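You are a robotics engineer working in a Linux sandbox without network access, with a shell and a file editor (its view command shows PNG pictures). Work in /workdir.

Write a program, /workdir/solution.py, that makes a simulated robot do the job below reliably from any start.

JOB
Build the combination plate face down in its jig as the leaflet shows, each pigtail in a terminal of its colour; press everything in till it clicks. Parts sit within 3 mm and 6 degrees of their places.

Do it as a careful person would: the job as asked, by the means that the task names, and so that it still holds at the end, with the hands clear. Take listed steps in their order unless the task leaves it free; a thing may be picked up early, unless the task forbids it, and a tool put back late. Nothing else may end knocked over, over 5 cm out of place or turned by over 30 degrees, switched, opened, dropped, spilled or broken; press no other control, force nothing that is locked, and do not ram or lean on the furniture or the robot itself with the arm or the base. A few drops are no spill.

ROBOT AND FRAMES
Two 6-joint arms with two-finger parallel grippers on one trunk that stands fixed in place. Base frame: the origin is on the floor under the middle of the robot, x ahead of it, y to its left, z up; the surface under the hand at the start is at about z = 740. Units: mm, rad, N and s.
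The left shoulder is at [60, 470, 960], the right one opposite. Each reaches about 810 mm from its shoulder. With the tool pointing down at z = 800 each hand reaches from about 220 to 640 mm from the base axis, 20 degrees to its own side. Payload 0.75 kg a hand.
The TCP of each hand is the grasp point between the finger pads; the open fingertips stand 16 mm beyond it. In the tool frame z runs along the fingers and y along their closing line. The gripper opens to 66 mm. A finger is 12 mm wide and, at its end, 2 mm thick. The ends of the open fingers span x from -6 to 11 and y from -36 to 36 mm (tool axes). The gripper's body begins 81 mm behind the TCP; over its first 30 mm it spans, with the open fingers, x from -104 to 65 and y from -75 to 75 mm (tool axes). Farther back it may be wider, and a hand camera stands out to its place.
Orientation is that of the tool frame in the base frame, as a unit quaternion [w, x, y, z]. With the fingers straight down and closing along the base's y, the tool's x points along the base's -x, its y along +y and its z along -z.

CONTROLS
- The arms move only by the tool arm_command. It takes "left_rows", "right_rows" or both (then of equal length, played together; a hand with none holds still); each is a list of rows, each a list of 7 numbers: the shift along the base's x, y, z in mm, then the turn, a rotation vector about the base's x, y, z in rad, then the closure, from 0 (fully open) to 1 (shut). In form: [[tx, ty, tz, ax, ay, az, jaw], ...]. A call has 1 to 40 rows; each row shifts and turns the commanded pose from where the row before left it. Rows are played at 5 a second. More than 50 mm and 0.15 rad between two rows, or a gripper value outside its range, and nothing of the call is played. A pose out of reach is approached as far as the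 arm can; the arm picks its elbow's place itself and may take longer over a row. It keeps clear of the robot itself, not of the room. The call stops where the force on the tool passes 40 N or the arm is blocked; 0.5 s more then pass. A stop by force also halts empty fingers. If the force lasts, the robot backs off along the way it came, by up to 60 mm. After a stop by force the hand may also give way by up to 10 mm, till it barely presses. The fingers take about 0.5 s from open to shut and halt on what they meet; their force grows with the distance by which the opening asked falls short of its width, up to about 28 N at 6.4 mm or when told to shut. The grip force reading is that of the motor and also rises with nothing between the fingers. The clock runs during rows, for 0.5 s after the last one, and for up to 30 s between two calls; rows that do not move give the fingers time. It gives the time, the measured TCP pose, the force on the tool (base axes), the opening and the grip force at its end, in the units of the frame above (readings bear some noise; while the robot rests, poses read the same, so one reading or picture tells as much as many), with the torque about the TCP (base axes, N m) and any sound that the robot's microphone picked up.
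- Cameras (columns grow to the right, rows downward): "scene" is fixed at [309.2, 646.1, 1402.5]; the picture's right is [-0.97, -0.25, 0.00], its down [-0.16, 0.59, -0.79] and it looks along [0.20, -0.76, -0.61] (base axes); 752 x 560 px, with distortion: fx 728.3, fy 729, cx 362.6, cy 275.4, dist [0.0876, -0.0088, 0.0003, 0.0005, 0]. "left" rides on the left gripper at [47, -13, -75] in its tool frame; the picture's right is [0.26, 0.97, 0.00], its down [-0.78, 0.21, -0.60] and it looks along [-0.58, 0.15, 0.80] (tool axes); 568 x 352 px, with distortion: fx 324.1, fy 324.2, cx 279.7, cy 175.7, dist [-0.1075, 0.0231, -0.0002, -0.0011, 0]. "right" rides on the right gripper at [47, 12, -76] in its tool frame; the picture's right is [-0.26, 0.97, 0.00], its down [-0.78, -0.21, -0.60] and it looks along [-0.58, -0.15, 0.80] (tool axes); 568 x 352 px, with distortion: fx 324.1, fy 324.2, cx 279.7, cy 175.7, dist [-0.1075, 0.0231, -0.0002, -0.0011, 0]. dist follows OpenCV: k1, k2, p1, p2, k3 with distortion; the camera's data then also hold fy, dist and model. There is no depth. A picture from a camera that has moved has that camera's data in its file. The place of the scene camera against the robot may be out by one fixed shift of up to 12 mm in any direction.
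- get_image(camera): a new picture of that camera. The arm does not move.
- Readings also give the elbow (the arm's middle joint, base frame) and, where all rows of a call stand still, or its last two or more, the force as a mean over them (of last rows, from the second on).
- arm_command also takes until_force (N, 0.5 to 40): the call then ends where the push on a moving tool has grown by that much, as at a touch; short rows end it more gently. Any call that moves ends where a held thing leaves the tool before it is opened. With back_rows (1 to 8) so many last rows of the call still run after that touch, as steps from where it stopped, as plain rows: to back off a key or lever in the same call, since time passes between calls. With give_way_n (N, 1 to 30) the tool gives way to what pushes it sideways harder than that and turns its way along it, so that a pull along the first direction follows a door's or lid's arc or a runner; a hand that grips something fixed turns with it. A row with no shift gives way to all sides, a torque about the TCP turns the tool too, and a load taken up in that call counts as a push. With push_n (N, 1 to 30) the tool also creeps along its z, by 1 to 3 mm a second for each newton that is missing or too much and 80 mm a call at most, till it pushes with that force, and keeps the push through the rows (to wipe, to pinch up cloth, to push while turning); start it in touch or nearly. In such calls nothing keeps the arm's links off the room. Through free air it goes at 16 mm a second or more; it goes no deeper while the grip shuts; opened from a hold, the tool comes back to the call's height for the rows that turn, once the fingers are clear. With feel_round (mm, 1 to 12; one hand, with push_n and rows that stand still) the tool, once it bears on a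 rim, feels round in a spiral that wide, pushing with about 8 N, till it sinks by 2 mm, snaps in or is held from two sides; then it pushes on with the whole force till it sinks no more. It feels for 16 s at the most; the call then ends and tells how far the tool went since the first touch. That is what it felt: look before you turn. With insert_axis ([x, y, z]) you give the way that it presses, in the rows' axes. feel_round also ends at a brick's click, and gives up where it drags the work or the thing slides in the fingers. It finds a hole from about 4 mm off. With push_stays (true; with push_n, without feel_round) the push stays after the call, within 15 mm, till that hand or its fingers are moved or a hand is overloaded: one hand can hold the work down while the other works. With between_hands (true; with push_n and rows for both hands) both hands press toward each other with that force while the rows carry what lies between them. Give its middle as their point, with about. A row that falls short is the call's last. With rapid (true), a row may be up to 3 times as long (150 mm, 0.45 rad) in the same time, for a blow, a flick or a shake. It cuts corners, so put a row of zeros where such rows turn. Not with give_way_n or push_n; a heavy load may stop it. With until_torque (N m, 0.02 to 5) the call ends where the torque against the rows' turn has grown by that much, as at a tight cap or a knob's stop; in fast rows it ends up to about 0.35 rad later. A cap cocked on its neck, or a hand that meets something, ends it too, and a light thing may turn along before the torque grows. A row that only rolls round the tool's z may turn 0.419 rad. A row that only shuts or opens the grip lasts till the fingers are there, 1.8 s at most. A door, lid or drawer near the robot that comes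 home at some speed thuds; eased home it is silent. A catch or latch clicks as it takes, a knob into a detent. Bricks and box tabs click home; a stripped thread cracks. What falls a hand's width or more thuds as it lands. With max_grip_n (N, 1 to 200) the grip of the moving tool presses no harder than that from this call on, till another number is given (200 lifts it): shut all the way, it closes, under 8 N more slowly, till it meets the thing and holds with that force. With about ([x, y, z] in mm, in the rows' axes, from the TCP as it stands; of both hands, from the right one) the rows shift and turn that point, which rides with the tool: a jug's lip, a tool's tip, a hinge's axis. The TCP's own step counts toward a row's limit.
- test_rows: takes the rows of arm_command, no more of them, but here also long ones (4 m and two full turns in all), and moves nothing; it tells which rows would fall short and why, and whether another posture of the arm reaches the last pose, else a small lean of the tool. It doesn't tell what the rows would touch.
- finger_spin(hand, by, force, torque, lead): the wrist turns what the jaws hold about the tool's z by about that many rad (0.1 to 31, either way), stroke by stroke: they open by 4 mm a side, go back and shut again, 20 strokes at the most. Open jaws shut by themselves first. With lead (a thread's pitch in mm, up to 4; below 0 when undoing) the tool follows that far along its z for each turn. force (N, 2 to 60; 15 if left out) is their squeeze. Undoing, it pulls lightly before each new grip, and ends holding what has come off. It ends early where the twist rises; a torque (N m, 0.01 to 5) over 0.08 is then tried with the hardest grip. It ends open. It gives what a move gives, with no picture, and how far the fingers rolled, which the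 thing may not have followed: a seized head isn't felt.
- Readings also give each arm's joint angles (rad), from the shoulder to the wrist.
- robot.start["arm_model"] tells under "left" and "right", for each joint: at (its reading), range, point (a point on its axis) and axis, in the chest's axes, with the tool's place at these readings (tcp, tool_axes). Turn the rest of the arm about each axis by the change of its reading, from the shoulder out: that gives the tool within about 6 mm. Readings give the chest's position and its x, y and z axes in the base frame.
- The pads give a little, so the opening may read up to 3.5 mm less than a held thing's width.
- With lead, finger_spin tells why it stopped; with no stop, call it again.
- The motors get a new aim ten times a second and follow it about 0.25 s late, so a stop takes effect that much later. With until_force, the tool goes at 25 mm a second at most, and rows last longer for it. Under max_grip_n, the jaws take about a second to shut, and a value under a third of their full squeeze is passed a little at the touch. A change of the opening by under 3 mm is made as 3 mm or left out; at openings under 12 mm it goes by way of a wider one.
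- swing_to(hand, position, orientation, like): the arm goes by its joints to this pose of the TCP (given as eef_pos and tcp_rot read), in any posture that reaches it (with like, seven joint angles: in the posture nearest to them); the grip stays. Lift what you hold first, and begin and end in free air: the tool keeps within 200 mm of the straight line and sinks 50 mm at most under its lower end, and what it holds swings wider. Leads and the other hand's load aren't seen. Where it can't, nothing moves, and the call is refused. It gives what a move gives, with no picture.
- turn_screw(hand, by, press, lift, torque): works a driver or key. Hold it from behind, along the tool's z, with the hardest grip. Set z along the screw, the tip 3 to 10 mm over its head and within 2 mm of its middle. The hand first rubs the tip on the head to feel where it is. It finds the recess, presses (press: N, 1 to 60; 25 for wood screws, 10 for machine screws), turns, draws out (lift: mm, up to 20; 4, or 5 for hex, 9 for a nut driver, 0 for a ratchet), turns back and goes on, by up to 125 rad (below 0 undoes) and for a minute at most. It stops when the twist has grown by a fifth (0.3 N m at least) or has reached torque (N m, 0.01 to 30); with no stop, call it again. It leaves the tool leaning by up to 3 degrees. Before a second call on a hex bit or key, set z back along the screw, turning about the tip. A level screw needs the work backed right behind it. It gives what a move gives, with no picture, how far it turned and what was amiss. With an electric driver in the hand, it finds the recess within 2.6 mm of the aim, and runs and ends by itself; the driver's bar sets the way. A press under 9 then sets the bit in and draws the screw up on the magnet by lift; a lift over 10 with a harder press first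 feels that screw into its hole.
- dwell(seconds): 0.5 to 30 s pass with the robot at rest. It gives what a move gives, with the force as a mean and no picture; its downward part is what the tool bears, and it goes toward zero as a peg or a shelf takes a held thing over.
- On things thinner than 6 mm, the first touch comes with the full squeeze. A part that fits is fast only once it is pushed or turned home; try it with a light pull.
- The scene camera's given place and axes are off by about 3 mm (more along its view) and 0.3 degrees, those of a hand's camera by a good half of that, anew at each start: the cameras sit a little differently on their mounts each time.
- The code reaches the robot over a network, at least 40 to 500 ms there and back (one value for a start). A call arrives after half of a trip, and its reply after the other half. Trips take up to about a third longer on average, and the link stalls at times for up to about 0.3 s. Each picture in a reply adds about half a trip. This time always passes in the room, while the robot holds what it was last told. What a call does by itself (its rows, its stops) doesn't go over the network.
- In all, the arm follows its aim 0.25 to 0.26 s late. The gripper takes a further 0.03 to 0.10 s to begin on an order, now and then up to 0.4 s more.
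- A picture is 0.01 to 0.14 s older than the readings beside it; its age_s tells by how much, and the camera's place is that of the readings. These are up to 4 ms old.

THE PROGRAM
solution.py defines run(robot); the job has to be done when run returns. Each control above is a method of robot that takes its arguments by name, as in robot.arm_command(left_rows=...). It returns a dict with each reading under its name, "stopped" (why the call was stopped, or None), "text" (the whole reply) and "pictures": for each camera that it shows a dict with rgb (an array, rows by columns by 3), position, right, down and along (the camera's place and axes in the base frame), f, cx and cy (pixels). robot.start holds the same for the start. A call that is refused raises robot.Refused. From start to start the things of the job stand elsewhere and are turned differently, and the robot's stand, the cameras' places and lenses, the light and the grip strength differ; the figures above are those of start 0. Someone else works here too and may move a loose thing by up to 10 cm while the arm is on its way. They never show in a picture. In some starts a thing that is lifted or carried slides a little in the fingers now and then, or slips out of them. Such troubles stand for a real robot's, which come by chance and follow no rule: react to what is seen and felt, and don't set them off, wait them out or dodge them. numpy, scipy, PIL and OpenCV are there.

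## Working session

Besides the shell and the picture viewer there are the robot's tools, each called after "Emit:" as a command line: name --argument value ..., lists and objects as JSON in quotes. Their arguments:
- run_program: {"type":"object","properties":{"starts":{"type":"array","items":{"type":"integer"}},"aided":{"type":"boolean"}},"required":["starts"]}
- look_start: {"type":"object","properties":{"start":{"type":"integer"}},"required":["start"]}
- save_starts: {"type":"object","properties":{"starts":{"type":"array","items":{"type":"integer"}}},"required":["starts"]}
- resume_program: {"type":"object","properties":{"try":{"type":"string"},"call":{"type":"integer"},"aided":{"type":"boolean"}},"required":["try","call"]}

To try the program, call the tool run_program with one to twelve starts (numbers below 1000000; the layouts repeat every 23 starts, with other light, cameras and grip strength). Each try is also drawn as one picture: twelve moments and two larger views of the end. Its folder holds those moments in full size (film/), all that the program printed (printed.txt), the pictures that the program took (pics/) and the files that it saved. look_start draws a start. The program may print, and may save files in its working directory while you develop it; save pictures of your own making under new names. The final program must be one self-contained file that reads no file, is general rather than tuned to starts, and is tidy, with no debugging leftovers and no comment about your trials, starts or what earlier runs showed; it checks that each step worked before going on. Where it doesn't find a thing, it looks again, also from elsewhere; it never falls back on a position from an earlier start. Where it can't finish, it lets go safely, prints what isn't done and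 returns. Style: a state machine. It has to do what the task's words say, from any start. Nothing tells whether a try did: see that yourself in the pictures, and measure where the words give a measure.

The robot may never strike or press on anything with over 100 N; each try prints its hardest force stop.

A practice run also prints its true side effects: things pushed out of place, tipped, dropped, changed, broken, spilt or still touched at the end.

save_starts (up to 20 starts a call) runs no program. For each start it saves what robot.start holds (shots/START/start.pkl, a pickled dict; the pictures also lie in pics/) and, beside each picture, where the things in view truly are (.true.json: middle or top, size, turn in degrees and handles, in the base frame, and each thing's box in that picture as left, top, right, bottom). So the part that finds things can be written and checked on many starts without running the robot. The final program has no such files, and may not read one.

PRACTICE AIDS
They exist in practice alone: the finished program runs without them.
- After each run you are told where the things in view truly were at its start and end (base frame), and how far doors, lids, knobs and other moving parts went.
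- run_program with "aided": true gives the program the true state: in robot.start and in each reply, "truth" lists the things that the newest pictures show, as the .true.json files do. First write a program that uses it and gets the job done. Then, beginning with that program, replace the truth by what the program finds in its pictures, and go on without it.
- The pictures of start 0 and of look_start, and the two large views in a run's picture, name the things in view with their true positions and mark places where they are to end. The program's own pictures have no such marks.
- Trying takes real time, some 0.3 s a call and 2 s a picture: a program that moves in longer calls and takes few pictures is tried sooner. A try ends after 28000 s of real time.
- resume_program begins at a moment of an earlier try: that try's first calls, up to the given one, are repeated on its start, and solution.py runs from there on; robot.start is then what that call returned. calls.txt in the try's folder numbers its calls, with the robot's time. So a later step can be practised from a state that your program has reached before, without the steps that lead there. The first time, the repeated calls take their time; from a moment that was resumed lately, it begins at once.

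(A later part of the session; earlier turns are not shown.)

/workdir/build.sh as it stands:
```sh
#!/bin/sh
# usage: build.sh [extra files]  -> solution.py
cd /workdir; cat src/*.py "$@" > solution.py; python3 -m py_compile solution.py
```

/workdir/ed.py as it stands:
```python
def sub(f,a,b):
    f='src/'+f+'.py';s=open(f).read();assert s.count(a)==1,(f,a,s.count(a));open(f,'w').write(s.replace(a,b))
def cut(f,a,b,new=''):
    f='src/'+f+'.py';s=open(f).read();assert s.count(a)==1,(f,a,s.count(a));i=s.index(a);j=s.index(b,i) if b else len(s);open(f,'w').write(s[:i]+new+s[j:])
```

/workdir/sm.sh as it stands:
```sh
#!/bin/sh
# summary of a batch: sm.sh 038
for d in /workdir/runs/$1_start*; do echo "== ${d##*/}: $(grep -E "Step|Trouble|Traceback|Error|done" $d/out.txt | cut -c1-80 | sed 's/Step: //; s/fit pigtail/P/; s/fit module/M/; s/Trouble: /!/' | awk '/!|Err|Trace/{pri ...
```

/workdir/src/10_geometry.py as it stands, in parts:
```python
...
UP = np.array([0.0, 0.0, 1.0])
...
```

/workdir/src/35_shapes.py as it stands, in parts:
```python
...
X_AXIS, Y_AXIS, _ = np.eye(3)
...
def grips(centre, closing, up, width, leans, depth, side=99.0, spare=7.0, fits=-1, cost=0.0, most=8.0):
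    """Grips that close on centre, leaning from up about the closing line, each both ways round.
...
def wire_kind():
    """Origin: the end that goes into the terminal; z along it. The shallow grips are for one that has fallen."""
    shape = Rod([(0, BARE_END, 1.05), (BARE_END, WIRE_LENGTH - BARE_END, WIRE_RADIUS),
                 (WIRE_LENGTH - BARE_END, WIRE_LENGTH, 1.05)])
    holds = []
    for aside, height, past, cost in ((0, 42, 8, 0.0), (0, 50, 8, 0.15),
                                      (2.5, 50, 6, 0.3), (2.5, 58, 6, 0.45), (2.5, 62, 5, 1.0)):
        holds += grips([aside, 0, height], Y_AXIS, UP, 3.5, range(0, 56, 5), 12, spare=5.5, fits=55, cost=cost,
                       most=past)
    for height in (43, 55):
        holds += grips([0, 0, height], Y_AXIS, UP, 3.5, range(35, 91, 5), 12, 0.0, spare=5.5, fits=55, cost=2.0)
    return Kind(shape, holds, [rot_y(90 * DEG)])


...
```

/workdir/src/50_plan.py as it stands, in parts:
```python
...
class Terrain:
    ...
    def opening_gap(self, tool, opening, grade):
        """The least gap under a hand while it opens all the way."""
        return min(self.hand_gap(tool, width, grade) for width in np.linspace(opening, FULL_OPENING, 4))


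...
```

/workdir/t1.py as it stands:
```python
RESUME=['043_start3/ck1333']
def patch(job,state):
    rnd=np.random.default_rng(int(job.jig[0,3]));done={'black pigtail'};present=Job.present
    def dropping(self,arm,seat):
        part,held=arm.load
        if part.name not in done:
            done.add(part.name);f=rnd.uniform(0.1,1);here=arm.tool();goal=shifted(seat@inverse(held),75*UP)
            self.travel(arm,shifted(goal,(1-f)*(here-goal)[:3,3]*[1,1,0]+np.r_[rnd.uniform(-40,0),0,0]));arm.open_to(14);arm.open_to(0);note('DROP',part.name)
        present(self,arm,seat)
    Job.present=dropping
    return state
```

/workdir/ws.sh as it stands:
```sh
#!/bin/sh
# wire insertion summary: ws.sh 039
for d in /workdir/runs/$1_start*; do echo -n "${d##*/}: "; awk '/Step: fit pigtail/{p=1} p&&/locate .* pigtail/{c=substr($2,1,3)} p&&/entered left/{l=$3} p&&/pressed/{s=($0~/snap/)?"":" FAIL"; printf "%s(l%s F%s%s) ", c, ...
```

Emit:
resume_program --try "043_start3" --call 1333 --aided true

```text
start 3: the program ran to its end; ended at 3545 s after 691 calls; force stops 0; side effects: none; picture: runs/046_start3/film.png
truly, at the start (base frame, mm): white face plate middle [357.0, 42.0, 753.0], turned 12.0 degrees; black module frame middle [530.0, 46.0, 759.0], turned -7.0 degrees; white socket module middle [426.0, -310.0, 751.0], turned 9.0 degrees; cream switch module middle [407.0, -222.0, 751.0], turned 76.0 degrees; grey bell push module middle [620.0, -69.0, 751.0], turned 71.0 degrees; blue pigtail middle [548.0, -218.0, 788.0], turned -90.0 degrees; green pigtail middle [549.0, -250.0, 788.0], turned -90.0 degrees; red pigtail middle [511.0, -217.0, 788.0], turned -90.0 degrees; black pigtail middle [548.0, -282.0, 788.0], turned -90.0 degrees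; brown pigtail middle [511.0, -248.0, 788.0], turned -90.0 degrees; yellow pigtail middle [547.0, -314.0, 788.0], turned -90.0 degrees; white pigtail middle [512.0, -282.0, 788.0], turned -90.0 degrees; third orange terminal lever middle [460.0, -406.0, 776.0], turned to 60.0 degrees (shut 0.0, open 60.0); third blue terminal lever middle [443.0, -414.0, 776.0], turned to 60.0 degrees (shut 0.0, open 60.0); second orange terminal lever middle [469.0, -424.0, 776.0], turned to 60.0 degrees (shut 0.0, open 60.0); second blue terminal lever middle [452.0, -432.0, 776.0], turned to 60.0 degrees (shut 0.0, open 60.0)
truly, at the end (base frame, mm): white face plate middle [490.0, -80.0, 762.0], turned -90.0 degrees; black module frame middle [490.0, -80.0, 768.0], turned -90.0 degrees; white socket module middle [490.0, -56.0, 775.0], turned -90.0 degrees; cream switch module middle [490.0, -80.0, 775.0], turned -90.0 degrees; grey bell push module middle [490.0, -104.0, 775.0], turned -89.0 degrees; blue pigtail middle [503.0, -56.0, 819.0], turned -123.0 degrees; green pigtail middle [490.0, -56.0, 819.0], turned 87.0 degrees; red pigtail middle [477.0, -56.0, 819.0], turned -64.0 degrees; black pigtail middle [500.0, -80.0, 819.0], turned -120.0 degrees; brown pigtail middle [480.0, -80.0, 819.0], turned 57.0 degrees; yellow pigtail middle [461.0, -89.0, 768.0], turned -1.0 degrees; white pigtail middle [512.0, -282.0, 788.0], turned -90.0 degrees; third blue terminal lever middle [443.0, -414.0, 776.0], turned to 60.0 degrees (shut 0.0, open 60.0); second blue terminal lever middle [452.0, -432.0, 776.0], turned to 60.0 degrees (shut 0.0, open 60.0); first blue terminal lever middle [460.0, -449.0, 776.0], turned to 60.0 degrees (shut 0.0, open 60.0); third orange terminal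 lever middle [460.0, -406.0, 776.0], turned to 60.0 degrees (shut 0.0, open 60.0)
truly, parts that move: third orange terminal lever turns from 0 (shut) to 60 (open) degrees: 60 at the start, 60 to 60 on the way, 60 at the end; third blue terminal lever turns from 0 (shut) to 60 (open) degrees: 60 at the start, 60 to 60 on the way, 60 at the end; second orange terminal lever turns from 0 (shut) to 60 (open) degrees: 60 at the start, 60 to 60 on the way, 60 at the end; second blue terminal lever turns from 0 (shut) to 60 (open) degrees: 60 at the start, 60 to 60 on the way, 60 at the end; first orange terminal lever turns from 0 (shut) to 60 (open) degrees: 60 at the start, 60 to 60 on the way, 60 at the end; first blue terminal lever turns from 0 (shut) to 60 (open) degrees: 60 at the start, 60 to 60 on the way, 60 at the end
```

```bash
cd /workdir; ./sm.sh 046 1500; ./ws.sh 046; grep "TRUTH\|move \|locate .* pigtail\|check" runs/046_start3/out.txt | cut -c1-100 | sed 's/moved.*//; s/width 3.5//' | head -40
```

```text
== 046_start3:  P;[1497] !the black pigtail did not click;  P; P;[1641] !the brown pigtail slipped out of the fingers;  P;[1713] !the fingers missed the brown pigtail;  P;[1744] !the fingers missed the brown pigtail;  P;[1778] !the fingers missed the brown pigtail;  P; P;[1891] !the yellow pigtail slipped out of the fingers;  P;[1969] !no hand can take the yellow pigtail where it has to go;  P;[1982] !no hand can take the yellow pigtail where it has to go;  P;[1995] !no hand can take the yellow pigtail where it has to go;  P;[2008] !no hand can take the yellow pigtail where it has to go;  P;[2021] !no hand can take the yellow pigtail where it has to go;  Not done: yellow pigtail, white pigtail;[2024]
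046_start3: bla(l16.4 F7 FAIL) bla(l16.1 F7 FAIL) bla(l17.2 F7 FAIL) bla(l11.4 F10) bro(l4.1 F15) 
  locate black pigtail 0.02 n65 [499.6 -76.1 895.1] 
  locate black pigtail 0.60 n130 [ 490.4 -191.2  751.1] 
  move right cost 2.5  own 0.15 lean [25, 50] True [503. -75. 780.]
  locate black pigtail 0.70 n55 [ 512.4 -214.4  789.1] 
  move right cost 0.2  own 0.0 lean [6, 10] True [497. -75. 780.]
  locate brown pigtail 0.75 n61 [ 513.1 -244.5  788.3] 
  move right cost 0.5  own 0.45 lean [6, 5] True [485. -75. 780.]
  locate brown pigtail 0.11 n45 [477.9 -72.  891.4] 
  locate brown pigtail 0.71 n137 [ 512.2 -186.7  742.6] 
  move right cost 7.0  own 2.0 lean [56, 35] True [477. -76. 780.]
  locate brown pigtail 0.80 n93 [ 512.6 -186.4  742.4] 
  move right cost 6.9  own 2.0 lean [56, 35] True [485. -75. 780.]
  locate brown pigtail 0.72 n94 [ 513.2 -188.2  742.7] 
  move right cost 6.8  own 2.0 lean [56, 35] True [479. -75. 780.]
      TRUTH 1777 brown pigtail [-2, 14, 0] t90
  locate brown pigtail 0.67 n93 [ 510.3 -172.9  742. ] 
  move right cost 6.9  own 2.0 lean [35, 55] True [482. -76. 780.]
  locate yellow pigtail 0.80 n61 [ 549.9 -309.5  788.7] 
  move right cost 0.1  own 0.0 lean [3, 5] True [499. -99. 780.]
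  locate yellow pigtail 0.06 n65 [ 498.5 -105.   894.2] 
  locate yellow pigtail 0.66 n125 [461.5 -85.5 769.6] 
  locate yellow pigtail 0.78 n86 [461.7 -85.6 769.1] 
  locate yellow pigtail 0.83 n86 [461.9 -85.5 768.6] 
  locate yellow pigtail 0.84 n86 [461.7 -85.3 768.8] 
  locate yellow pigtail 0.81 n86 [461.9 -85.2 768.5] 
```

```bash
cd /workdir && sed -n '/move right cost 2.5/,/1497/p' runs/046_start3/all.txt | grep -v "anchor\|press " | cut -c1-110 | head -26; echo; grep -B7 "fingers missed" runs/046_start3/all.txt | cut -c1-100; grep "truth.*yellow" runs/046_start3/all.txt | tail -1
```

```text
  move right cost 2.5 width 3.5 own 0.15 lean [25, 50] True [503. -75. 780.]
  hover 0.80 n38 [0.2 -0.3 -0.4 | 0.7 -0.2 -0.0]
      lower [  0.27   0.25 -14.46] 1.7
      lower [  0.77   0.5  -10.37] 1.6
      lower [-0.38 -0.4  -6.25] 2.3
      lower [-2.23 -2.07 -4.95] 2.1
      lower [-1.56 -1.55 -0.38] 2.7
  take miss 0.1 left 0.5 [-0.0 0.2 0.5 | 0.1 0.3 -0.0]
    width 2.2 of 3.5
      truth 1390 arm_command black pigtail [489.0, -193.0, 778.0] 106
      truth 1391 arm_command black pigtail [503.0, -78.0, 908.0] 179
      truth 1392 swing_to black pigtail [503.0, -78.0, 897.0] 179
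  held 0.49 n36 [0.9 1.4 0.5 | 0.5 -0.7 -0.9] dist 142 face 0.65
      truth 1397 arm_command black pigtail [503.0, -80.0, 844.0] 179
      truth 1398 arm_command black pigtail [502.0, -81.0, 835.0] 179
  held 0.46 n33 [-1.8 0.7 3.4 | -3.3 -0.2 0.4] dist 165 face 0.64
      truth 1403 arm_command black pigtail [504.0, -83.0, 838.0] 178
      truth 1404 arm_command black pigtail [505.0, -82.0, 832.0] 178
  held 0.50 n36 [-0.0 0.3 0.5 | -0.0 0.0 0.3] dist 165 face 0.64
  enter miss 0.4 [0.4 0.0 17.7 | 0.1 0.4 -0.0]
      lower [ -2.01  -0.26 -12.5 ] 2.5
      lower [ -2.23  -1.89 -12.49] 6.9
      lower [ -2.47  -2.02 -12.38] 9.2
  entered left 16.4 [2.5 2.0 16.4 | 1.3 -0.0 -0.5] 9.2
  pressed 7 Fz 8 [16.4 16.3] []
      truth 1425 arm_command black pigtail [503.0, -83.0, 906.0] 178

      lower [-0.22  0.54 -8.36] 3.9
      lower [ 1.93  0.82 -3.81] 4.2
      lower [ 0.17 -1.07 -2.93] 8.5
      lower [-1.07 -1.83 -2.9 ] 12.1
      lower [-1.39 -1.96 -2.95] 14.5
  take miss 0.7 left 3.0 [1.2 1.8 2.8 | 0.4 -0.9 0.2]
    width 0.3 of 3.5
[1713] Trouble: the fingers missed the brown pigtail
--
  hover 0.72 n20 [-0.1 0.8 0.3 | 0.1 0.1 0.2]
      lower [-0.2   0.3  -7.49] 3.7
      lower [ 0.56  1.03 -3.08] 6.4
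      lower [-0.34 -0.36 -3.15] 8.6
      lower [-0.68 -0.92 -2.9 ] 13.5
  take miss 0.4 left 2.9 [0.5 0.9 2.7 | -0.0 -0.8 0.1]
    width 0.0 of 3.5
[1744] Trouble: the fingers missed the brown pigtail
--
      lower [-0.51 -0.9  -2.78] 8.4
      lower [-0.82 -1.28 -2.65] 12.9
      lower [-1.37 -2.   -2.54] 13.6
  take miss 0.3 left 2.5 [1.2 1.9 2.4 | 0.4 -0.8 0.1]
      truth 1777 arm_command brown pigtail [509.0, -177.0, 742.0] 90
      TRUTH 1777 brown pigtail [-2, 14, 0] t90
    width 0.0 of 3.5
[1778] Trouble: the fingers missed the brown pigtail
      truth 1888 arm_command yellow pigtail [461.0, -89.0, 768.0] 90
```

```bash
cd /workdir && python - <<'E'
from ed import *
sub('35_shapes',"""    for height in (43, 55):
        holds += grips([0, 0, height], Y_AXIS, UP, 3.5, range(35, 91, 5), 12, 0.0, spare=5.5, fits=55, cost=2.0)
""","""    for height, spare, fits, cost in ((43, 5.5, 55, 2.0), (55, 5.5, 55, 2.0), (62, 5.5, -1, 2.5), (72, 3.0, -1, 4.0)):
        holds += grips([0, 0, height], Y_AXIS, UP, 3.5, range(45, 91, 5), 12, 0.0, spare=spare, fits=fits, cost=cost)
""")
E
grep -n "def skew_grips" -A14 src/35_shapes.py | cut -c1-170; ./build.sh exp.py
```

```text
167:def skew_grips(kind):
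168-    """Sets of grips that turn the part into line as they close: (pivot, grips, greatest skew in degrees)."""
169-    if kind is MODULE:
170-        return [(kind.centre, [Grip(g.T, g.centre, g.width, FULL_OPENING, False, g.cost, 16) for g in kind.grips], 45)]
171-    walls = [grip for grip in kind.grips if grip.width < 5 and kind is not WIRE]
172-    return [(centre, list(group), 30) for centre, group in itertools.groupby(walls, lambda grip: grip.centre)]
```

Emit:
run_program --starts '[4,6,8,13,14,15,16,17,18,19]' --aided true

```text
start 4: the program ran to its end; ended at 2513 s after 1378 calls; force stops 1, the hardest at 40 N; side effects: none; picture: runs/047_start4/film.png
truly, at the start (base frame, mm): white face plate middle [367.0, 120.0, 754.0], turned 127.0 degrees; black module frame middle [581.0, 182.0, 757.0], turned -143.0 degrees; white socket module middle [610.0, -67.0, 751.0], turned 129.0 degrees; cream switch module middle [273.0, -283.0, 751.0], turned -7.0 degrees; grey bell push module middle [371.0, -140.0, 751.0], turned 11.0 degrees; blue pigtail middle [548.0, -218.0, 788.0], turned -90.0 degrees; green pigtail middle [549.0, -250.0, 788.0], turned -90.0 degrees; red pigtail middle [511.0, -217.0, 788.0], turned -90.0 degrees; black pigtail middle [548.0, -282.0, 788.0], turned -90.0 degrees; brown pigtail middle [511.0, -249.0, 788.0], turned -90.0 degrees; yellow pigtail middle [547.0, -314.0, 788.0], turned -90.0 degrees; white pigtail middle [512.0, -282.0, 788.0], turned -90.0 degrees; third orange terminal lever middle [460.0, -406.0, 776.0], turned to 60.0 degrees (shut 0.0, open 60.0); third blue terminal lever middle [443.0, -414.0, 776.0], turned to 60.0 degrees (shut 0.0, open 60.0); second orange terminal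 lever middle [469.0, -424.0, 776.0], turned to 60.0 degrees (shut 0.0, open 60.0); second blue terminal lever middle [451.0, -432.0, 776.0], turned to 60.0 degrees (shut 0.0, open 60.0)
truly, at the end (base frame, mm): white face plate middle [490.0, -80.0, 762.0], turned 90.0 degrees; black module frame middle [490.0, -80.0, 768.0], turned -90.0 degrees; white socket module middle [490.0, -56.0, 775.0], turned -90.0 degrees; cream switch module middle [490.0, -80.0, 775.0], turned -90.0 degrees; grey bell push module middle [490.0, -104.0, 775.0], turned -90.0 degrees; blue pigtail middle [503.0, -56.0, 819.0], turned 40.0 degrees; green pigtail middle [490.0, -56.0, 819.0], turned -48.0 degrees; red pigtail middle [477.0, -56.0, 819.0], turned -152.0 degrees; black pigtail middle [500.0, -80.0, 819.0], turned 136.0 degrees; brown pigtail middle [480.0, -80.0, 819.0], turned -141.0 degrees; yellow pigtail middle [500.0, -104.0, 819.0], turned 163.0 degrees; white pigtail middle [480.0, -104.0, 819.0], turned -15.0 degrees; third blue terminal lever middle [443.0, -414.0, 776.0], turned to 60.0 degrees (shut 0.0, open 60.0); second blue terminal lever middle [451.0, -432.0, 776.0], turned to 60.0 degrees (shut 0.0, open 60.0); first blue terminal lever middle [460.0, -450.0, 776.0], turned to 60.0 degrees (shut 0.0, open 60.0); third orange terminal lever middle [460.0, -406.0, 776.0], turned to 60.0 degrees (shut 0.0, open 60.0)
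truly, parts that move: third orange terminal lever turns from 0 (shut) to 60 (open) degrees: 60 at the start, 60 to 60 on the way, 60 at the end; third blue terminal lever turns from 0 (shut) to 60 (open) degrees: 60 at the start, 60 to 60 on the way, 60 at the end; second orange terminal lever turns from 0 (shut) to 60 (open) degrees: 60 at the start, 60 to 60 on the way, 60 at the end; second blue terminal lever turns from 0 (shut) to 60 (open) degrees: 60 at the start, 60 to 60 on the way, 60 at the end; first orange terminal lever turns from 0 (shut) to 60 (open) degrees: 60 at the start, 60 to 60 on the way, 60 at the end; first blue terminal lever turns from 0 (shut) to 60 (open) degrees: 60 at the start, 60 to 60 on the way, 60 at the end

start 6: the program ran to its end; ended at 2583 s after 1606 calls; force stops 2, the hardest at 40 N; side effects: none; picture: runs/047_start6/film.png
truly, at the start (base frame, mm): white face plate middle [467.0, 239.0, 753.0], turned 119.0 degrees; black module frame middle [653.0, 190.0, 759.0], turned 147.0 degrees; white socket module middle [359.0, -16.0, 751.0], turned -35.0 degrees; cream switch module middle [514.0, -189.0, 751.0], turned -166.0 degrees; grey bell push module middle [309.0, 81.0, 751.0], turned 137.0 degrees; blue pigtail middle [598.0, -168.0, 788.0], turned -90.0 degrees; green pigtail middle [599.0, -200.0, 788.0], turned -90.0 degrees; red pigtail middle [561.0, -167.0, 788.0], turned -90.0 degrees; black pigtail middle [598.0, -232.0, 788.0], turned -90.0 degrees; brown pigtail middle [561.0, -199.0, 788.0], turned -90.0 degrees; yellow pigtail middle [597.0, -264.0, 788.0], turned -90.0 degrees; white pigtail middle [562.0, -232.0, 788.0], turned -90.0 degrees; third blue terminal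 lever middle [493.0, -364.0, 776.0], turned to 60.0 degrees (shut 0.0, open 60.0); third orange terminal lever middle [510.0, -356.0, 776.0], turned to 60.0 degrees (shut 0.0, open 60.0); second blue terminal lever middle [501.0, -382.0, 776.0], turned to 60.0 degrees (shut 0.0, open 60.0); second orange terminal lever middle [519.0, -374.0, 776.0], turned to 60.0 degrees (shut 0.0, open 60.0)
truly, at the end (base frame, mm): white face plate middle [539.0, -31.0, 762.0], turned -90.0 degrees; black module frame middle [539.0, -31.0, 768.0], turned -90.0 degrees; white socket module middle [539.0, -7.0, 775.0], turned -90.0 degrees; cream switch module middle [539.0, -31.0, 775.0], turned -90.0 degrees; grey bell push module middle [539.0, -55.0, 775.0], turned -89.0 degrees; blue pigtail middle [552.0, -7.0, 819.0], turned -57.0 degrees; green pigtail middle [539.0, -7.0, 819.0], turned -69.0 degrees; red pigtail middle [526.0, -7.0, 819.0], turned -67.0 degrees; black pigtail middle [549.0, -31.0, 819.0], turned -51.0 degrees; brown pigtail middle [529.0, -31.0, 819.0], turned -128.0 degrees; yellow pigtail middle [549.0, -55.0, 819.0], turned -135.0 degrees; white pigtail middle [529.0, -55.0, 819.0], turned -53.0 degrees; third blue terminal lever middle [493.0, -364.0, 776.0], turned to 60.0 degrees (shut 0.0, open 60.0); second blue terminal lever middle [501.0, -382.0, 776.0], turned to 60.0 degrees (shut 0.0, open 60.0); first blue terminal lever middle [510.0, -400.0, 776.0], turned to 60.0 degrees (shut 0.0, open 60.0); third orange terminal lever middle [510.0, -356.0, 776.0], turned to 60.0 degrees (shut 0.0, open 60.0)
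truly, parts that move: third blue terminal lever turns from 0 (shut) to 60 (open) degrees: 60 at the start, 60 to 60 on the way, 60 at the end; third orange terminal lever turns from 0 (shut) to 60 (open) degrees: 60 at the start, 60 to 60 on the way, 60 at the end; second blue terminal lever turns from 0 (shut) to 60 (open) degrees: 60 at the start, 60 to 60 on the way, 60 at the end; second orange terminal lever turns from 0 (shut) to 60 (open) degrees: 60 at the start, 60 to 60 on the way, 60 at the end; first blue terminal lever turns from 0 (shut) to 60 (open) degrees: 60 at the start, 60 to 60 on the way, 60 at the end; first orange terminal lever turns from 0 (shut) to 60 (open) degrees: 60 at the start, 60 to 60 on the way, 60 at the end

start 8: the program ran to its end; ended at 2628 s after 1686 calls; force stops 0; side effects: none; picture: runs/047_start8/film.png
truly, at the start (base frame, mm): white face plate middle [351.0, 40.0, 744.0], turned -30.0 degrees; black module frame middle [533.0, 134.0, 759.0], turned -165.0 degrees; white socket module middle [345.0, -256.0, 751.0], turned 131.0 degrees; cream switch module middle [408.0, -112.0, 751.0], turned -45.0 degrees; grey bell push module middle [459.0, -273.0, 751.0], turned -66.0 degrees; blue pigtail middle [598.0, -218.0, 788.0], turned -90.0 degrees; green pigtail middle [599.0, -250.0, 788.0], turned -90.0 degrees; red pigtail middle [561.0, -217.0, 788.0], turned -90.0 degrees; black pigtail middle [598.0, -282.0, 788.0], turned -90.0 degrees; brown pigtail middle [561.0, -249.0, 788.0], turned -90.0 degrees; yellow pigtail middle [597.0, -314.0, 788.0], turned -90.0 degrees; white pigtail middle [562.0, -282.0, 788.0], turned -90.0 degrees; third blue terminal lever middle [493.0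, -414.0, 776.0], turned to 60.0 degrees (shut 0.0, open 60.0); third orange terminal lever middle [510.0, -406.0, 776.0], turned to 60.0 degrees (shut 0.0, open 60.0); second blue terminal lever middle [501.0, -432.0, 776.0], turned to 60.0 degrees (shut 0.0, open 60.0); second orange terminal lever middle [519.0, -424.0, 776.0], turned to 60.0 degrees (shut 0.0, open 60.0)
truly, at the end (base frame, mm): white face plate middle [539.0, -80.0, 762.0], turned -90.0 degrees; black module frame middle [539.0, -80.0, 768.0], turned -90.0 degrees; white socket module middle [539.0, -56.0, 775.0], turned -90.0 degrees; cream switch module middle [539.0, -80.0, 775.0], turned -90.0 degrees; grey bell push module middle [539.0, -105.0, 775.0], turned -90.0 degrees; blue pigtail middle [552.0, -56.0, 819.0], turned -51.0 degrees; green pigtail middle [539.0, -56.0, 819.0], turned -66.0 degrees; red pigtail middle [526.0, -56.0, 819.0], turned -78.0 degrees; black pigtail middle [549.0, -80.0, 819.0], turned -34.0 degrees; brown pigtail middle [529.0, -81.0, 819.0], turned -112.0 degrees; yellow pigtail middle [549.0, -105.0, 819.0], turned -9.0 degrees; white pigtail middle [651.0, -100.0, 742.0], turned -93.0 degrees; second blue terminal lever middle [501.0, -432.0, 776.0], turned to 60.0 degrees (shut 0.0, open 60.0); first blue terminal lever middle [510.0, -450.0, 776.0], turned to 60.0 degrees (shut 0.0, open 60.0); first orange terminal lever middle [527.0, -442.0, 776.0], turned to 60.0 degrees (shut 0.0, open 60.0); lever-terminal switch middle [510.0, -428.0, 754.0], turned -65.0 degrees
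truly, parts that move: third blue terminal lever turns from 0 (shut) to 60 (open) degrees: 60 at the start, 60 to 60 on the way, 60 at the end; third orange terminal lever turns from 0 (shut) to 60 (open) degrees: 60 at the start, 60 to 60 on the way, 60 at the end; second blue terminal lever turns from 0 (shut) to 60 (open) degrees: 60 at the start, 60 to 60 on the way, 60 at the end; second orange terminal lever turns from 0 (shut) to 60 (open) degrees: 60 at the start, 60 to 60 on the way, 60 at the end; first orange terminal lever turns from 0 (shut) to 60 (open) degrees: 60 at the start, 60 to 60 on the way, 60 at the end; first blue terminal lever turns from 0 (shut) to 60 (open) degrees: 60 at the start, 60 to 60 on the way, 60 at the end

start 13: the program ran to its end; ended at 2310 s after 1186 calls; force stops 0; side effects: none; picture: runs/047_start13/film.png
truly, at the start (base frame, mm): white face plate middle [429.0, 314.0, 756.0], turned 114.0 degrees; black module frame middle [589.0, 301.0, 761.0], turned -156.0 degrees; white socket module middle [415.0, -68.0, 751.0], turned 99.0 degrees; cream switch module middle [301.0, 59.0, 751.0], turned 72.0 degrees; grey bell push module middle [622.0, 13.0, 751.0], turned -126.0 degrees; blue pigtail middle [548.0, -68.0, 788.0], turned -90.0 degrees; green pigtail middle [549.0, -100.0, 788.0], turned -90.0 degrees; red pigtail middle [511.0, -67.0, 788.0], turned -90.0 degrees; black pigtail middle [548.0, -132.0, 788.0], turned -90.0 degrees; brown pigtail middle [511.0, -99.0, 788.0], turned -90.0 degrees; yellow pigtail middle [547.0, -164.0, 788.0], turned -90.0 degrees; white pigtail middle [512.0, -132.0, 788.0], turned -90.0 degrees; blue bridge lead middle [408.0, -640.0, 765.0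], turned -90.0 degrees; white bridge lead middle [452.0, -640.0, 765.0], turned -90.0 degrees
truly, at the end (base frame, mm): white face plate middle [489.0, 70.0, 762.0], turned 90.0 degrees; black module frame middle [489.0, 70.0, 768.0], turned -90.0 degrees; white socket module middle [489.0, 94.0, 775.0], turned -90.0 degrees; cream switch module middle [489.0, 70.0, 775.0], turned -90.0 degrees; grey bell push module middle [489.0, 46.0, 775.0], turned -90.0 degrees; blue pigtail middle [502.0, 94.0, 819.0], turned -137.0 degrees; green pigtail middle [489.0, 94.0, 819.0], turned -25.0 degrees; red pigtail middle [476.0, 94.0, 819.0], turned -56.0 degrees; black pigtail middle [499.0, 70.0, 819.0], turned -40.0 degrees; brown pigtail middle [479.0, 70.0, 819.0], turned -45.0 degrees; yellow pigtail middle [499.0, 45.0, 819.0], turned -139.0 degrees; white pigtail middle [479.0, 46.0, 819.0], turned -55.0 degrees; first blue terminal lever middle [460.0, -300.0, 776.0], turned to 60.0 degrees (shut 0.0, open 60.0); second blue terminal lever middle [451.0, -282.0, 776.0], turned to 60.0 degrees (shut 0.0, open 60.0); third blue terminal lever middle [443.0, -264.0, 776.0], turned to 60.0 degrees (shut 0.0, open 60.0); first orange terminal lever middle [477.0, -292.0, 776.0], turned to 60.0 degrees (shut 0.0, open 60.0)
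truly, parts that move: third orange terminal lever turns from 0 (shut) to 60 (open) degrees: 60 at the start, 60 to 60 on the way, 60 at the end; third blue terminal lever turns from 0 (shut) to 60 (open) degrees: 60 at the start, 60 to 60 on the way, 60 at the end; second orange terminal lever turns from 0 (shut) to 60 (open) degrees: 60 at the start, 60 to 60 on the way, 60 at the end; second blue terminal lever turns from 0 (shut) to 60 (open) degrees: 60 at the start, 60 to 60 on the way, 60 at the end; first blue terminal lever turns from 0 (shut) to 60 (open) degrees: 60 at the start, 60 to 60 on the way, 60 at the end; first orange terminal lever turns from 0 (shut) to 60 (open) degrees: 60 at the start, 60 to 60 on the way, 60 at the end

start 14: the program ran to its end; ended at 2213 s after 1188 calls; force stops 0; side effects: none; picture: runs/047_start14/film.png
truly, at the start (base frame, mm): white face plate middle [431.0, 134.0, 756.0], turned -32.0 degrees; black module frame middle [581.0, 76.0, 760.0], turned 79.0 degrees; white socket module middle [593.0, -63.0, 751.0], turned 149.0 degrees; cream switch module middle [378.0, -52.0, 751.0], turned -172.0 degrees; grey bell push module middle [314.0, -316.0, 751.0], turned 79.0 degrees; blue pigtail middle [548.0, -218.0, 788.0], turned -90.0 degrees; green pigtail middle [549.0, -250.0, 788.0], turned -90.0 degrees; red pigtail middle [511.0, -217.0, 788.0], turned -90.0 degrees; black pigtail middle [548.0, -282.0, 788.0], turned -90.0 degrees; brown pigtail middle [511.0, -249.0, 788.0], turned -90.0 degrees; yellow pigtail middle [547.0, -314.0, 788.0], turned -90.0 degrees; white pigtail middle [512.0, -282.0, 788.0], turned -90.0 degrees; third blue terminal lever middle [443.0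, -414.0, 776.0], turned to 60.0 degrees (shut 0.0, open 60.0); third orange terminal lever middle [460.0, -406.0, 776.0], turned to 60.0 degrees (shut 0.0, open 60.0); second blue terminal lever middle [451.0, -432.0, 776.0], turned to 60.0 degrees (shut 0.0, open 60.0); second orange terminal lever middle [469.0, -424.0, 776.0], turned to 60.0 degrees (shut 0.0, open 60.0)
truly, at the end (base frame, mm): white face plate middle [490.0, -80.0, 762.0], turned -90.0 degrees; black module frame middle [490.0, -80.0, 768.0], turned -90.0 degrees; white socket module middle [490.0, -56.0, 775.0], turned -90.0 degrees; cream switch module middle [490.0, -80.0, 775.0], turned -90.0 degrees; grey bell push module middle [490.0, -104.0, 775.0], turned -90.0 degrees; blue pigtail middle [503.0, -56.0, 819.0], turned 0.0 degrees; green pigtail middle [490.0, -56.0, 819.0], turned -70.0 degrees; red pigtail middle [477.0, -56.0, 819.0], turned -146.0 degrees; black pigtail middle [500.0, -80.0, 819.0], turned 119.0 degrees; brown pigtail middle [480.0, -80.0, 819.0], turned -133.0 degrees; yellow pigtail middle [500.0, -104.0, 819.0], turned 166.0 degrees; white pigtail middle [480.0, -104.0, 819.0], turned -36.0 degrees; third blue terminal lever middle [443.0, -414.0, 776.0], turned to 60.0 degrees (shut 0.0, open 60.0); second blue terminal lever middle [451.0, -432.0, 776.0], turned to 60.0 degrees (shut 0.0, open 60.0); first blue terminal lever middle [460.0, -450.0, 776.0], turned to 60.0 degrees (shut 0.0, open 60.0); third orange terminal lever middle [460.0, -406.0, 776.0], turned to 60.0 degrees (shut 0.0, open 60.0)
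truly, parts that move: third blue terminal lever turns from 0 (shut) to 60 (open) degrees: 60 at the start, 60 to 60 on the way, 60 at the end; third orange terminal lever turns from 0 (shut) to 60 (open) degrees: 60 at the start, 60 to 60 on the way, 60 at the end; second blue terminal lever turns from 0 (shut) to 60 (open) degrees: 60 at the start, 60 to 60 on the way, 60 at the end; second orange terminal lever turns from 0 (shut) to 60 (open) degrees: 60 at the start, 60 to 60 on the way, 60 at the end; first blue terminal lever turns from 0 (shut) to 60 (open) degrees: 60 at the start, 60 to 60 on the way, 60 at the end; first orange terminal lever turns from 0 (shut) to 60 (open) degrees: 60 at the start, 60 to 60 on the way, 60 at the end

start 15: the program ran to its end; ended at 3125 s after 1994 calls; force stops 2, the hardest at 40 N; side effects: none; picture: runs/047_start15/film.png
truly, at the start (base frame, mm): white face plate middle [365.0, -46.0, 744.0], turned -147.0 degrees; black module frame middle [576.0, 191.0, 760.0], turned 22.0 degrees; white socket module middle [669.0, -98.0, 751.0], turned 73.0 degrees; cream switch module middle [496.0, -271.0, 751.0], turned 23.0 degrees; blue pigtail middle [598.0, -168.0, 788.0], turned -90.0 degrees; green pigtail middle [599.0, -200.0, 788.0], turned -90.0 degrees; red pigtail middle [561.0, -167.0, 788.0], turned -90.0 degrees; black pigtail middle [598.0, -232.0, 788.0], turned -90.0 degrees; yellow pigtail middle [597.0, -264.0, 788.0], turned -90.0 degrees; third blue terminal lever middle [493.0, -364.0, 776.0], turned to 60.0 degrees (shut 0.0, open 60.0); third orange terminal lever middle [510.0, -356.0, 776.0], turned to 60.0 degrees (shut 0.0, open 60.0); second blue terminal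 lever middle [501.0, -382.0, 776.0], turned to 60.0 degrees (shut 0.0, open 60.0); second orange terminal lever middle [519.0, -374.0, 776.0], turned to 60.0 degrees (shut 0.0, open 60.0); first blue terminal lever middle [510.0, -400.0, 776.0], turned to 60.0 degrees (shut 0.0, open 60.0); first orange terminal lever middle [527.0, -392.0, 776.0], turned to 60.0 degrees (shut 0.0, open 60.0); lever-terminal switch middle [510.0, -378.0, 754.0], turned -65.0 degrees
truly, at the end (base frame, mm): white face plate middle [540.0, -30.0, 762.0], turned -90.0 degrees; black module frame middle [540.0, -30.0, 768.0], turned -90.0 degrees; white socket module middle [540.0, -6.0, 775.0], turned -90.0 degrees; cream switch module middle [540.0, -30.0, 775.0], turned -90.0 degrees; grey bell push module middle [540.0, -54.0, 775.0], turned -90.0 degrees; blue pigtail middle [553.0, -6.0, 819.0], turned -73.0 degrees; green pigtail middle [540.0, -6.0, 819.0], turned -64.0 degrees; red pigtail middle [527.0, -6.0, 819.0], turned -54.0 degrees; black pigtail middle [550.0, -30.0, 819.0], turned -54.0 degrees; brown pigtail middle [530.0, -30.0, 819.0], turned -119.0 degrees; yellow pigtail middle [550.0, -53.0, 819.0], turned -44.0 degrees; white pigtail middle [530.0, -53.0, 819.0], turned 91.0 degrees; third blue terminal lever middle [493.0, -364.0, 776.0], turned to 60.0 degrees (shut 0.0, open 60.0); second blue terminal lever middle [501.0, -382.0, 776.0], turned to 60.0 degrees (shut 0.0, open 60.0); first blue terminal lever middle [510.0, -400.0, 776.0], turned to 60.0 degrees (shut 0.0, open 60.0); third orange terminal lever middle [510.0, -356.0, 776.0], turned to 60.0 degrees (shut 0.0, open 60.0)
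truly, parts that move: third blue terminal lever turns from 0 (shut) to 60 (open) degrees: 60 at the start, 60 to 60 on the way, 60 at the end; third orange terminal lever turns from 0 (shut) to 60 (open) degrees: 60 at the start, 60 to 60 on the way, 60 at the end; second blue terminal lever turns from 0 (shut) to 60 (open) degrees: 60 at the start, 60 to 60 on the way, 60 at the end; second orange terminal lever turns from 0 (shut) to 60 (open) degrees: 60 at the start, 60 to 60 on the way, 60 at the end; first blue terminal lever turns from 0 (shut) to 60 (open) degrees: 60 at the start, 60 to 60 on the way, 60 at the end; first orange terminal lever turns from 0 (shut) to 60 (open) degrees: 60 at the start, 60 to 60 on the way, 60 at the end

start 16: the program ran to its end; ended at 2761 s after 1635 calls; force stops 1, the hardest at 40 N; side effects: none; picture: runs/047_start16/film.png
truly, at the start (base frame, mm): white face plate middle [325.0, 77.0, 744.0], turned 43.0 degrees; black module frame middle [515.0, 221.0, 759.0], turned -107.0 degrees; white socket module middle [393.0, -43.0, 751.0], turned -27.0 degrees; cream switch module middle [453.0, -273.0, 751.0], turned -57.0 degrees; grey bell push module middle [455.0, -190.0, 751.0], turned -103.0 degrees; blue pigtail middle [548.0, -168.0, 788.0], turned -90.0 degrees; green pigtail middle [549.0, -200.0, 788.0], turned -90.0 degrees; red pigtail middle [511.0, -167.0, 788.0], turned -90.0 degrees; black pigtail middle [548.0, -232.0, 788.0], turned -90.0 degrees; brown pigtail middle [511.0, -199.0, 788.0], turned -90.0 degrees; yellow pigtail middle [547.0, -264.0, 788.0], turned -90.0 degrees; white pigtail middle [512.0, -232.0, 788.0], turned -90.0 degrees; third orange terminal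 lever middle [460.0, -356.0, 776.0], turned to 60.0 degrees (shut 0.0, open 60.0); third blue terminal lever middle [443.0, -364.0, 776.0], turned to 60.0 degrees (shut 0.0, open 60.0); second orange terminal lever middle [469.0, -374.0, 776.0], turned to 60.0 degrees (shut 0.0, open 60.0); second blue terminal lever middle [451.0, -382.0, 776.0], turned to 60.0 degrees (shut 0.0, open 60.0)
truly, at the end (base frame, mm): white face plate middle [491.0, -29.0, 762.0], turned 90.0 degrees; black module frame middle [491.0, -29.0, 768.0], turned -90.0 degrees; white socket module middle [491.0, -5.0, 775.0], turned -90.0 degrees; cream switch module middle [490.0, -29.0, 776.0], turned -90.0 degrees; grey bell push module middle [491.0, -54.0, 775.0], turned -90.0 degrees; blue pigtail middle [504.0, -6.0, 819.0], turned -47.0 degrees; green pigtail middle [618.0, -186.0, 742.0], turned 27.0 degrees; red pigtail middle [511.0, -167.0, 788.0], turned -90.0 degrees; black pigtail middle [548.0, -232.0, 788.0], turned -90.0 degrees; brown pigtail middle [511.0, -199.0, 788.0], turned -90.0 degrees; yellow pigtail middle [547.0, -264.0, 788.0], turned -90.0 degrees; white pigtail middle [512.0, -232.0, 788.0], turned -90.0 degrees; second blue terminal lever middle [451.0, -382.0, 776.0], turned to 60.0 degrees (shut 0.0, open 60.0); third blue terminal lever middle [443.0, -364.0, 776.0], turned to 60.0 degrees (shut 0.0, open 60.0); first blue terminal lever middle [460.0, -400.0, 776.0], turned to 60.0 degrees (shut 0.0, open 60.0); second orange terminal lever middle [469.0, -374.0, 776.0], turned to 60.0 degrees (shut 0.0, open 60.0)
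truly, parts that move: third orange terminal lever turns from 0 (shut) to 60 (open) degrees: 60 at the start, 60 to 60 on the way, 60 at the end; third blue terminal lever turns from 0 (shut) to 60 (open) degrees: 60 at the start, 60 to 60 on the way, 60 at the end; second orange terminal lever turns from 0 (shut) to 60 (open) degrees: 60 at the start, 60 to 60 on the way, 60 at the end; second blue terminal lever turns from 0 (shut) to 60 (open) degrees: 60 at the start, 60 to 60 on the way, 60 at the end; first blue terminal lever turns from 0 (shut) to 60 (open) degrees: 60 at the start, 60 to 60 on the way, 60 at the end; first orange terminal lever turns from 0 (shut) to 60 (open) degrees: 60 at the start, 60 to 60 on the way, 60 at the end

start 17: the program ran to its end; ended at 2534 s after 1560 calls; force stops 0; side effects: none; picture: runs/047_start17/film.png
truly, at the start (base frame, mm): white face plate middle [401.0, 130.0, 754.0], turned -162.0 degrees; black module frame middle [550.0, 228.0, 758.0], turned -103.0 degrees; white socket module middle [365.0, -18.0, 751.0], turned 97.0 degrees; cream switch module middle [584.0, -332.0, 751.0], turned -6.0 degrees; grey bell push module middle [352.0, -316.0, 751.0], turned 107.0 degrees; blue pigtail middle [548.0, -168.0, 788.0], turned -90.0 degrees; green pigtail middle [549.0, -200.0, 788.0], turned -90.0 degrees; red pigtail middle [511.0, -167.0, 788.0], turned -90.0 degrees; black pigtail middle [548.0, -232.0, 788.0], turned -90.0 degrees; brown pigtail middle [511.0, -199.0, 788.0], turned -90.0 degrees; yellow pigtail middle [547.0, -264.0, 788.0], turned -90.0 degrees; white pigtail middle [512.0, -232.0, 788.0], turned -90.0 degrees; third blue terminal lever middle [443.0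, -364.0, 776.0], turned to 60.0 degrees (shut 0.0, open 60.0); third orange terminal lever middle [460.0, -356.0, 776.0], turned to 60.0 degrees (shut 0.0, open 60.0); second blue terminal lever middle [451.0, -382.0, 776.0], turned to 60.0 degrees (shut 0.0, open 60.0); second orange terminal lever middle [469.0, -374.0, 776.0], turned to 60.0 degrees (shut 0.0, open 60.0)
truly, at the end (base frame, mm): white face plate middle [490.0, -29.0, 762.0], turned 90.0 degrees; black module frame middle [490.0, -29.0, 768.0], turned -90.0 degrees; white socket module middle [490.0, -5.0, 775.0], turned -90.0 degrees; cream switch module middle [490.0, -29.0, 775.0], turned -90.0 degrees; grey bell push module middle [490.0, -53.0, 775.0], turned -90.0 degrees; blue pigtail middle [503.0, -5.0, 819.0], turned -166.0 degrees; green pigtail middle [490.0, -5.0, 819.0], turned -54.0 degrees; red pigtail middle [477.0, -5.0, 819.0], turned -84.0 degrees; black pigtail middle [500.0, -29.0, 819.0], turned 95.0 degrees; brown pigtail middle [480.0, -29.0, 819.0], turned -110.0 degrees; yellow pigtail middle [543.0, -205.0, 764.0], turned -70.0 degrees; white pigtail middle [512.0, -232.0, 788.0], turned -90.0 degrees; second blue terminal lever middle [451.0, -382.0, 776.0], turned to 60.0 degrees (shut 0.0, open 60.0); third blue terminal lever middle [443.0, -364.0, 776.0], turned to 60.0 degrees (shut 0.0, open 60.0); first blue terminal lever middle [460.0, -400.0, 776.0], turned to 60.0 degrees (shut 0.0, open 60.0); second orange terminal lever middle [469.0, -374.0, 776.0], turned to 60.0 degrees (shut 0.0, open 60.0)
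truly, parts that move: third blue terminal lever turns from 0 (shut) to 60 (open) degrees: 60 at the start, 60 to 60 on the way, 60 at the end; third orange terminal lever turns from 0 (shut) to 60 (open) degrees: 60 at the start, 60 to 60 on the way, 60 at the end; second blue terminal lever turns from 0 (shut) to 60 (open) degrees: 60 at the start, 60 to 60 on the way, 60 at the end; second orange terminal lever turns from 0 (shut) to 60 (open) degrees: 60 at the start, 60 to 60 on the way, 60 at the end; first orange terminal lever turns from 0 (shut) to 60 (open) degrees: 60 at the start, 60 to 60 on the way, 60 at the end; first blue terminal lever turns from 0 (shut) to 60 (open) degrees: 60 at the start, 60 to 60 on the way, 60 at the end

start 18: the program ran to its end; ended at 2584 s after 1451 calls; force stops 0; side effects: none; picture: runs/047_start18/film.png
truly, at the start (base frame, mm): white face plate middle [342.0, 61.0, 744.0], turned -86.0 degrees; black module frame middle [596.0, -49.0, 755.0], turned 108.0 degrees; white socket module middle [357.0, -108.0, 751.0], turned 22.0 degrees; cream switch module middle [341.0, -195.0, 751.0], turned -39.0 degrees; grey bell push module middle [381.0, -345.0, 751.0], turned -173.0 degrees; blue pigtail middle [548.0, -268.0, 788.0], turned -90.0 degrees; green pigtail middle [549.0, -300.0, 788.0], turned -90.0 degrees; red pigtail middle [511.0, -267.0, 788.0], turned -90.0 degrees; black pigtail middle [548.0, -332.0, 788.0], turned -90.0 degrees; brown pigtail middle [511.0, -299.0, 788.0], turned -90.0 degrees; yellow pigtail middle [547.0, -364.0, 788.0], turned -90.0 degrees; white pigtail middle [512.0, -332.0, 788.0], turned -90.0 degrees; third blue terminal lever middle [443.0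, -464.0, 776.0], turned to 60.0 degrees (shut 0.0, open 60.0); third orange terminal lever middle [460.0, -456.0, 776.0], turned to 60.0 degrees (shut 0.0, open 60.0); second blue terminal lever middle [451.0, -482.0, 776.0], turned to 60.0 degrees (shut 0.0, open 60.0); second orange terminal lever middle [469.0, -474.0, 776.0], turned to 60.0 degrees (shut 0.0, open 60.0)
truly, at the end (base frame, mm): white face plate middle [490.0, -130.0, 762.0], turned -90.0 degrees; black module frame middle [490.0, -130.0, 768.0], turned -90.0 degrees; white socket module middle [490.0, -106.0, 775.0], turned -90.0 degrees; cream switch module middle [490.0, -130.0, 775.0], turned -91.0 degrees; grey bell push module middle [490.0, -154.0, 775.0], turned -91.0 degrees; blue pigtail middle [503.0, -106.0, 819.0], turned -136.0 degrees; green pigtail middle [490.0, -106.0, 819.0], turned -52.0 degrees; red pigtail middle [477.0, -106.0, 819.0], turned -120.0 degrees; black pigtail middle [500.0, -130.0, 819.0], turned 138.0 degrees; brown pigtail middle [480.0, -130.0, 819.0], turned -110.0 degrees; yellow pigtail middle [500.0, -154.0, 819.0], turned -162.0 degrees; white pigtail middle [480.0, -154.0, 819.0], turned -27.0 degrees; third blue terminal lever middle [443.0, -464.0, 776.0], turned to 60.0 degrees (shut 0.0, open 60.0); second blue terminal lever middle [451.0, -482.0, 776.0], turned to 60.0 degrees (shut 0.0, open 60.0); third orange terminal lever middle [460.0, -456.0, 776.0], turned to 60.0 degrees (shut 0.0, open 60.0); second orange terminal lever middle [469.0, -474.0, 776.0], turned to 60.0 degrees (shut 0.0, open 60.0)
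truly, parts that move: third blue terminal lever turns from 0 (shut) to 60 (open) degrees: 60 at the start, 60 to 60 on the way, 60 at the end; third orange terminal lever turns from 0 (shut) to 60 (open) degrees: 60 at the start, 60 to 60 on the way, 60 at the end; second blue terminal lever turns from 0 (shut) to 60 (open) degrees: 60 at the start, 60 to 60 on the way, 60 at the end; second orange terminal lever turns from 0 (shut) to 60 (open) degrees: 60 at the start, 60 to 60 on the way, 60 at the end; first orange terminal lever turns from 0 (shut) to 60 (open) degrees: 60 at the start, 60 to 60 on the way, 60 at the end

start 19: the program ran to its end; ended at 2226 s after 1243 calls; force stops 0; side effects: none; picture: runs/047_start19/film.png
truly, at the start (base frame, mm): white face plate middle [408.0, 123.0, 752.0], turned -135.0 degrees; black module frame middle [579.0, 162.0, 760.0], turned -45.0 degrees; white socket module middle [473.0, -238.0, 751.0], turned -141.0 degrees; cream switch module middle [596.0, -404.0, 751.0], turned -177.0 degrees; grey bell push module middle [396.0, -155.0, 751.0], turned 77.0 degrees; blue pigtail middle [598.0, -218.0, 788.0], turned -90.0 degrees; green pigtail middle [599.0, -250.0, 788.0], turned -90.0 degrees; red pigtail middle [561.0, -217.0, 788.0], turned -90.0 degrees; black pigtail middle [598.0, -282.0, 788.0], turned -90.0 degrees; brown pigtail middle [561.0, -249.0, 788.0], turned -90.0 degrees; yellow pigtail middle [597.0, -314.0, 788.0], turned -90.0 degrees; white pigtail middle [562.0, -282.0, 788.0], turned -90.0 degrees; third blue terminal lever middle [493.0, -414.0, 776.0], turned to 60.0 degrees (shut 0.0, open 60.0); third orange terminal lever middle [510.0, -406.0,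 776.0], turned to 60.0 degrees (shut 0.0, open 60.0); second blue terminal lever middle [501.0, -432.0, 776.0], turned to 60.0 degrees (shut 0.0, open 60.0); second orange terminal lever middle [519.0, -424.0, 776.0], turned to 60.0 degrees (shut 0.0, open 60.0)
truly, at the end (base frame, mm): white face plate middle [541.0, -79.0, 762.0], turned -90.0 degrees; black module frame middle [541.0, -79.0, 768.0], turned -90.0 degrees; white socket module middle [541.0, -55.0, 775.0], turned -90.0 degrees; cream switch module middle [541.0, -79.0, 775.0], turned -90.0 degrees; grey bell push module middle [541.0, -103.0, 775.0], turned -90.0 degrees; blue pigtail middle [554.0, -55.0, 819.0], turned -40.0 degrees; green pigtail middle [541.0, -55.0, 819.0], turned -58.0 degrees; red pigtail middle [528.0, -55.0, 819.0], turned -82.0 degrees; black pigtail middle [551.0, -79.0, 819.0], turned -29.0 degrees; brown pigtail middle [531.0, -79.0, 819.0], turned -116.0 degrees; yellow pigtail middle [551.0, -103.0, 819.0], turned -52.0 degrees; white pigtail middle [531.0, -103.0, 819.0], turned -30.0 degrees; third blue terminal lever middle [493.0, -414.0, 776.0], turned to 60.0 degrees (shut 0.0, open 60.0); second blue terminal lever middle [501.0, -432.0, 776.0], turned to 60.0 degrees (shut 0.0, open 60.0); first blue terminal lever middle [510.0, -450.0, 776.0], turned to 60.0 degrees (shut 0.0, open 60.0); third orange terminal lever middle [510.0, -406.0, 776.0], turned to 60.0 degrees (shut 0.0, open 60.0)
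truly, parts that move: third blue terminal lever turns from 0 (shut) to 60 (open) degrees: 60 at the start, 60 to 60 on the way, 60 at the end; third orange terminal lever turns from 0 (shut) to 60 (open) degrees: 60 at the start, 60 to 60 on the way, 60 at the end; second blue terminal lever turns from 0 (shut) to 60 (open) degrees: 60 at the start, 60 to 60 on the way, 60 at the end; second orange terminal lever turns from 0 (shut) to 60 (open) degrees: 60 at the start, 60 to 60 on the way, 60 at the end; first blue terminal lever turns from 0 (shut) to 60 (open) degrees: 60 at the start, 60 to 60 on the way, 60 at the end; first orange terminal lever turns from 0 (shut) to 60 (open) degrees: 60 at the start, 60 to 60 on the way, 60 at the end
```

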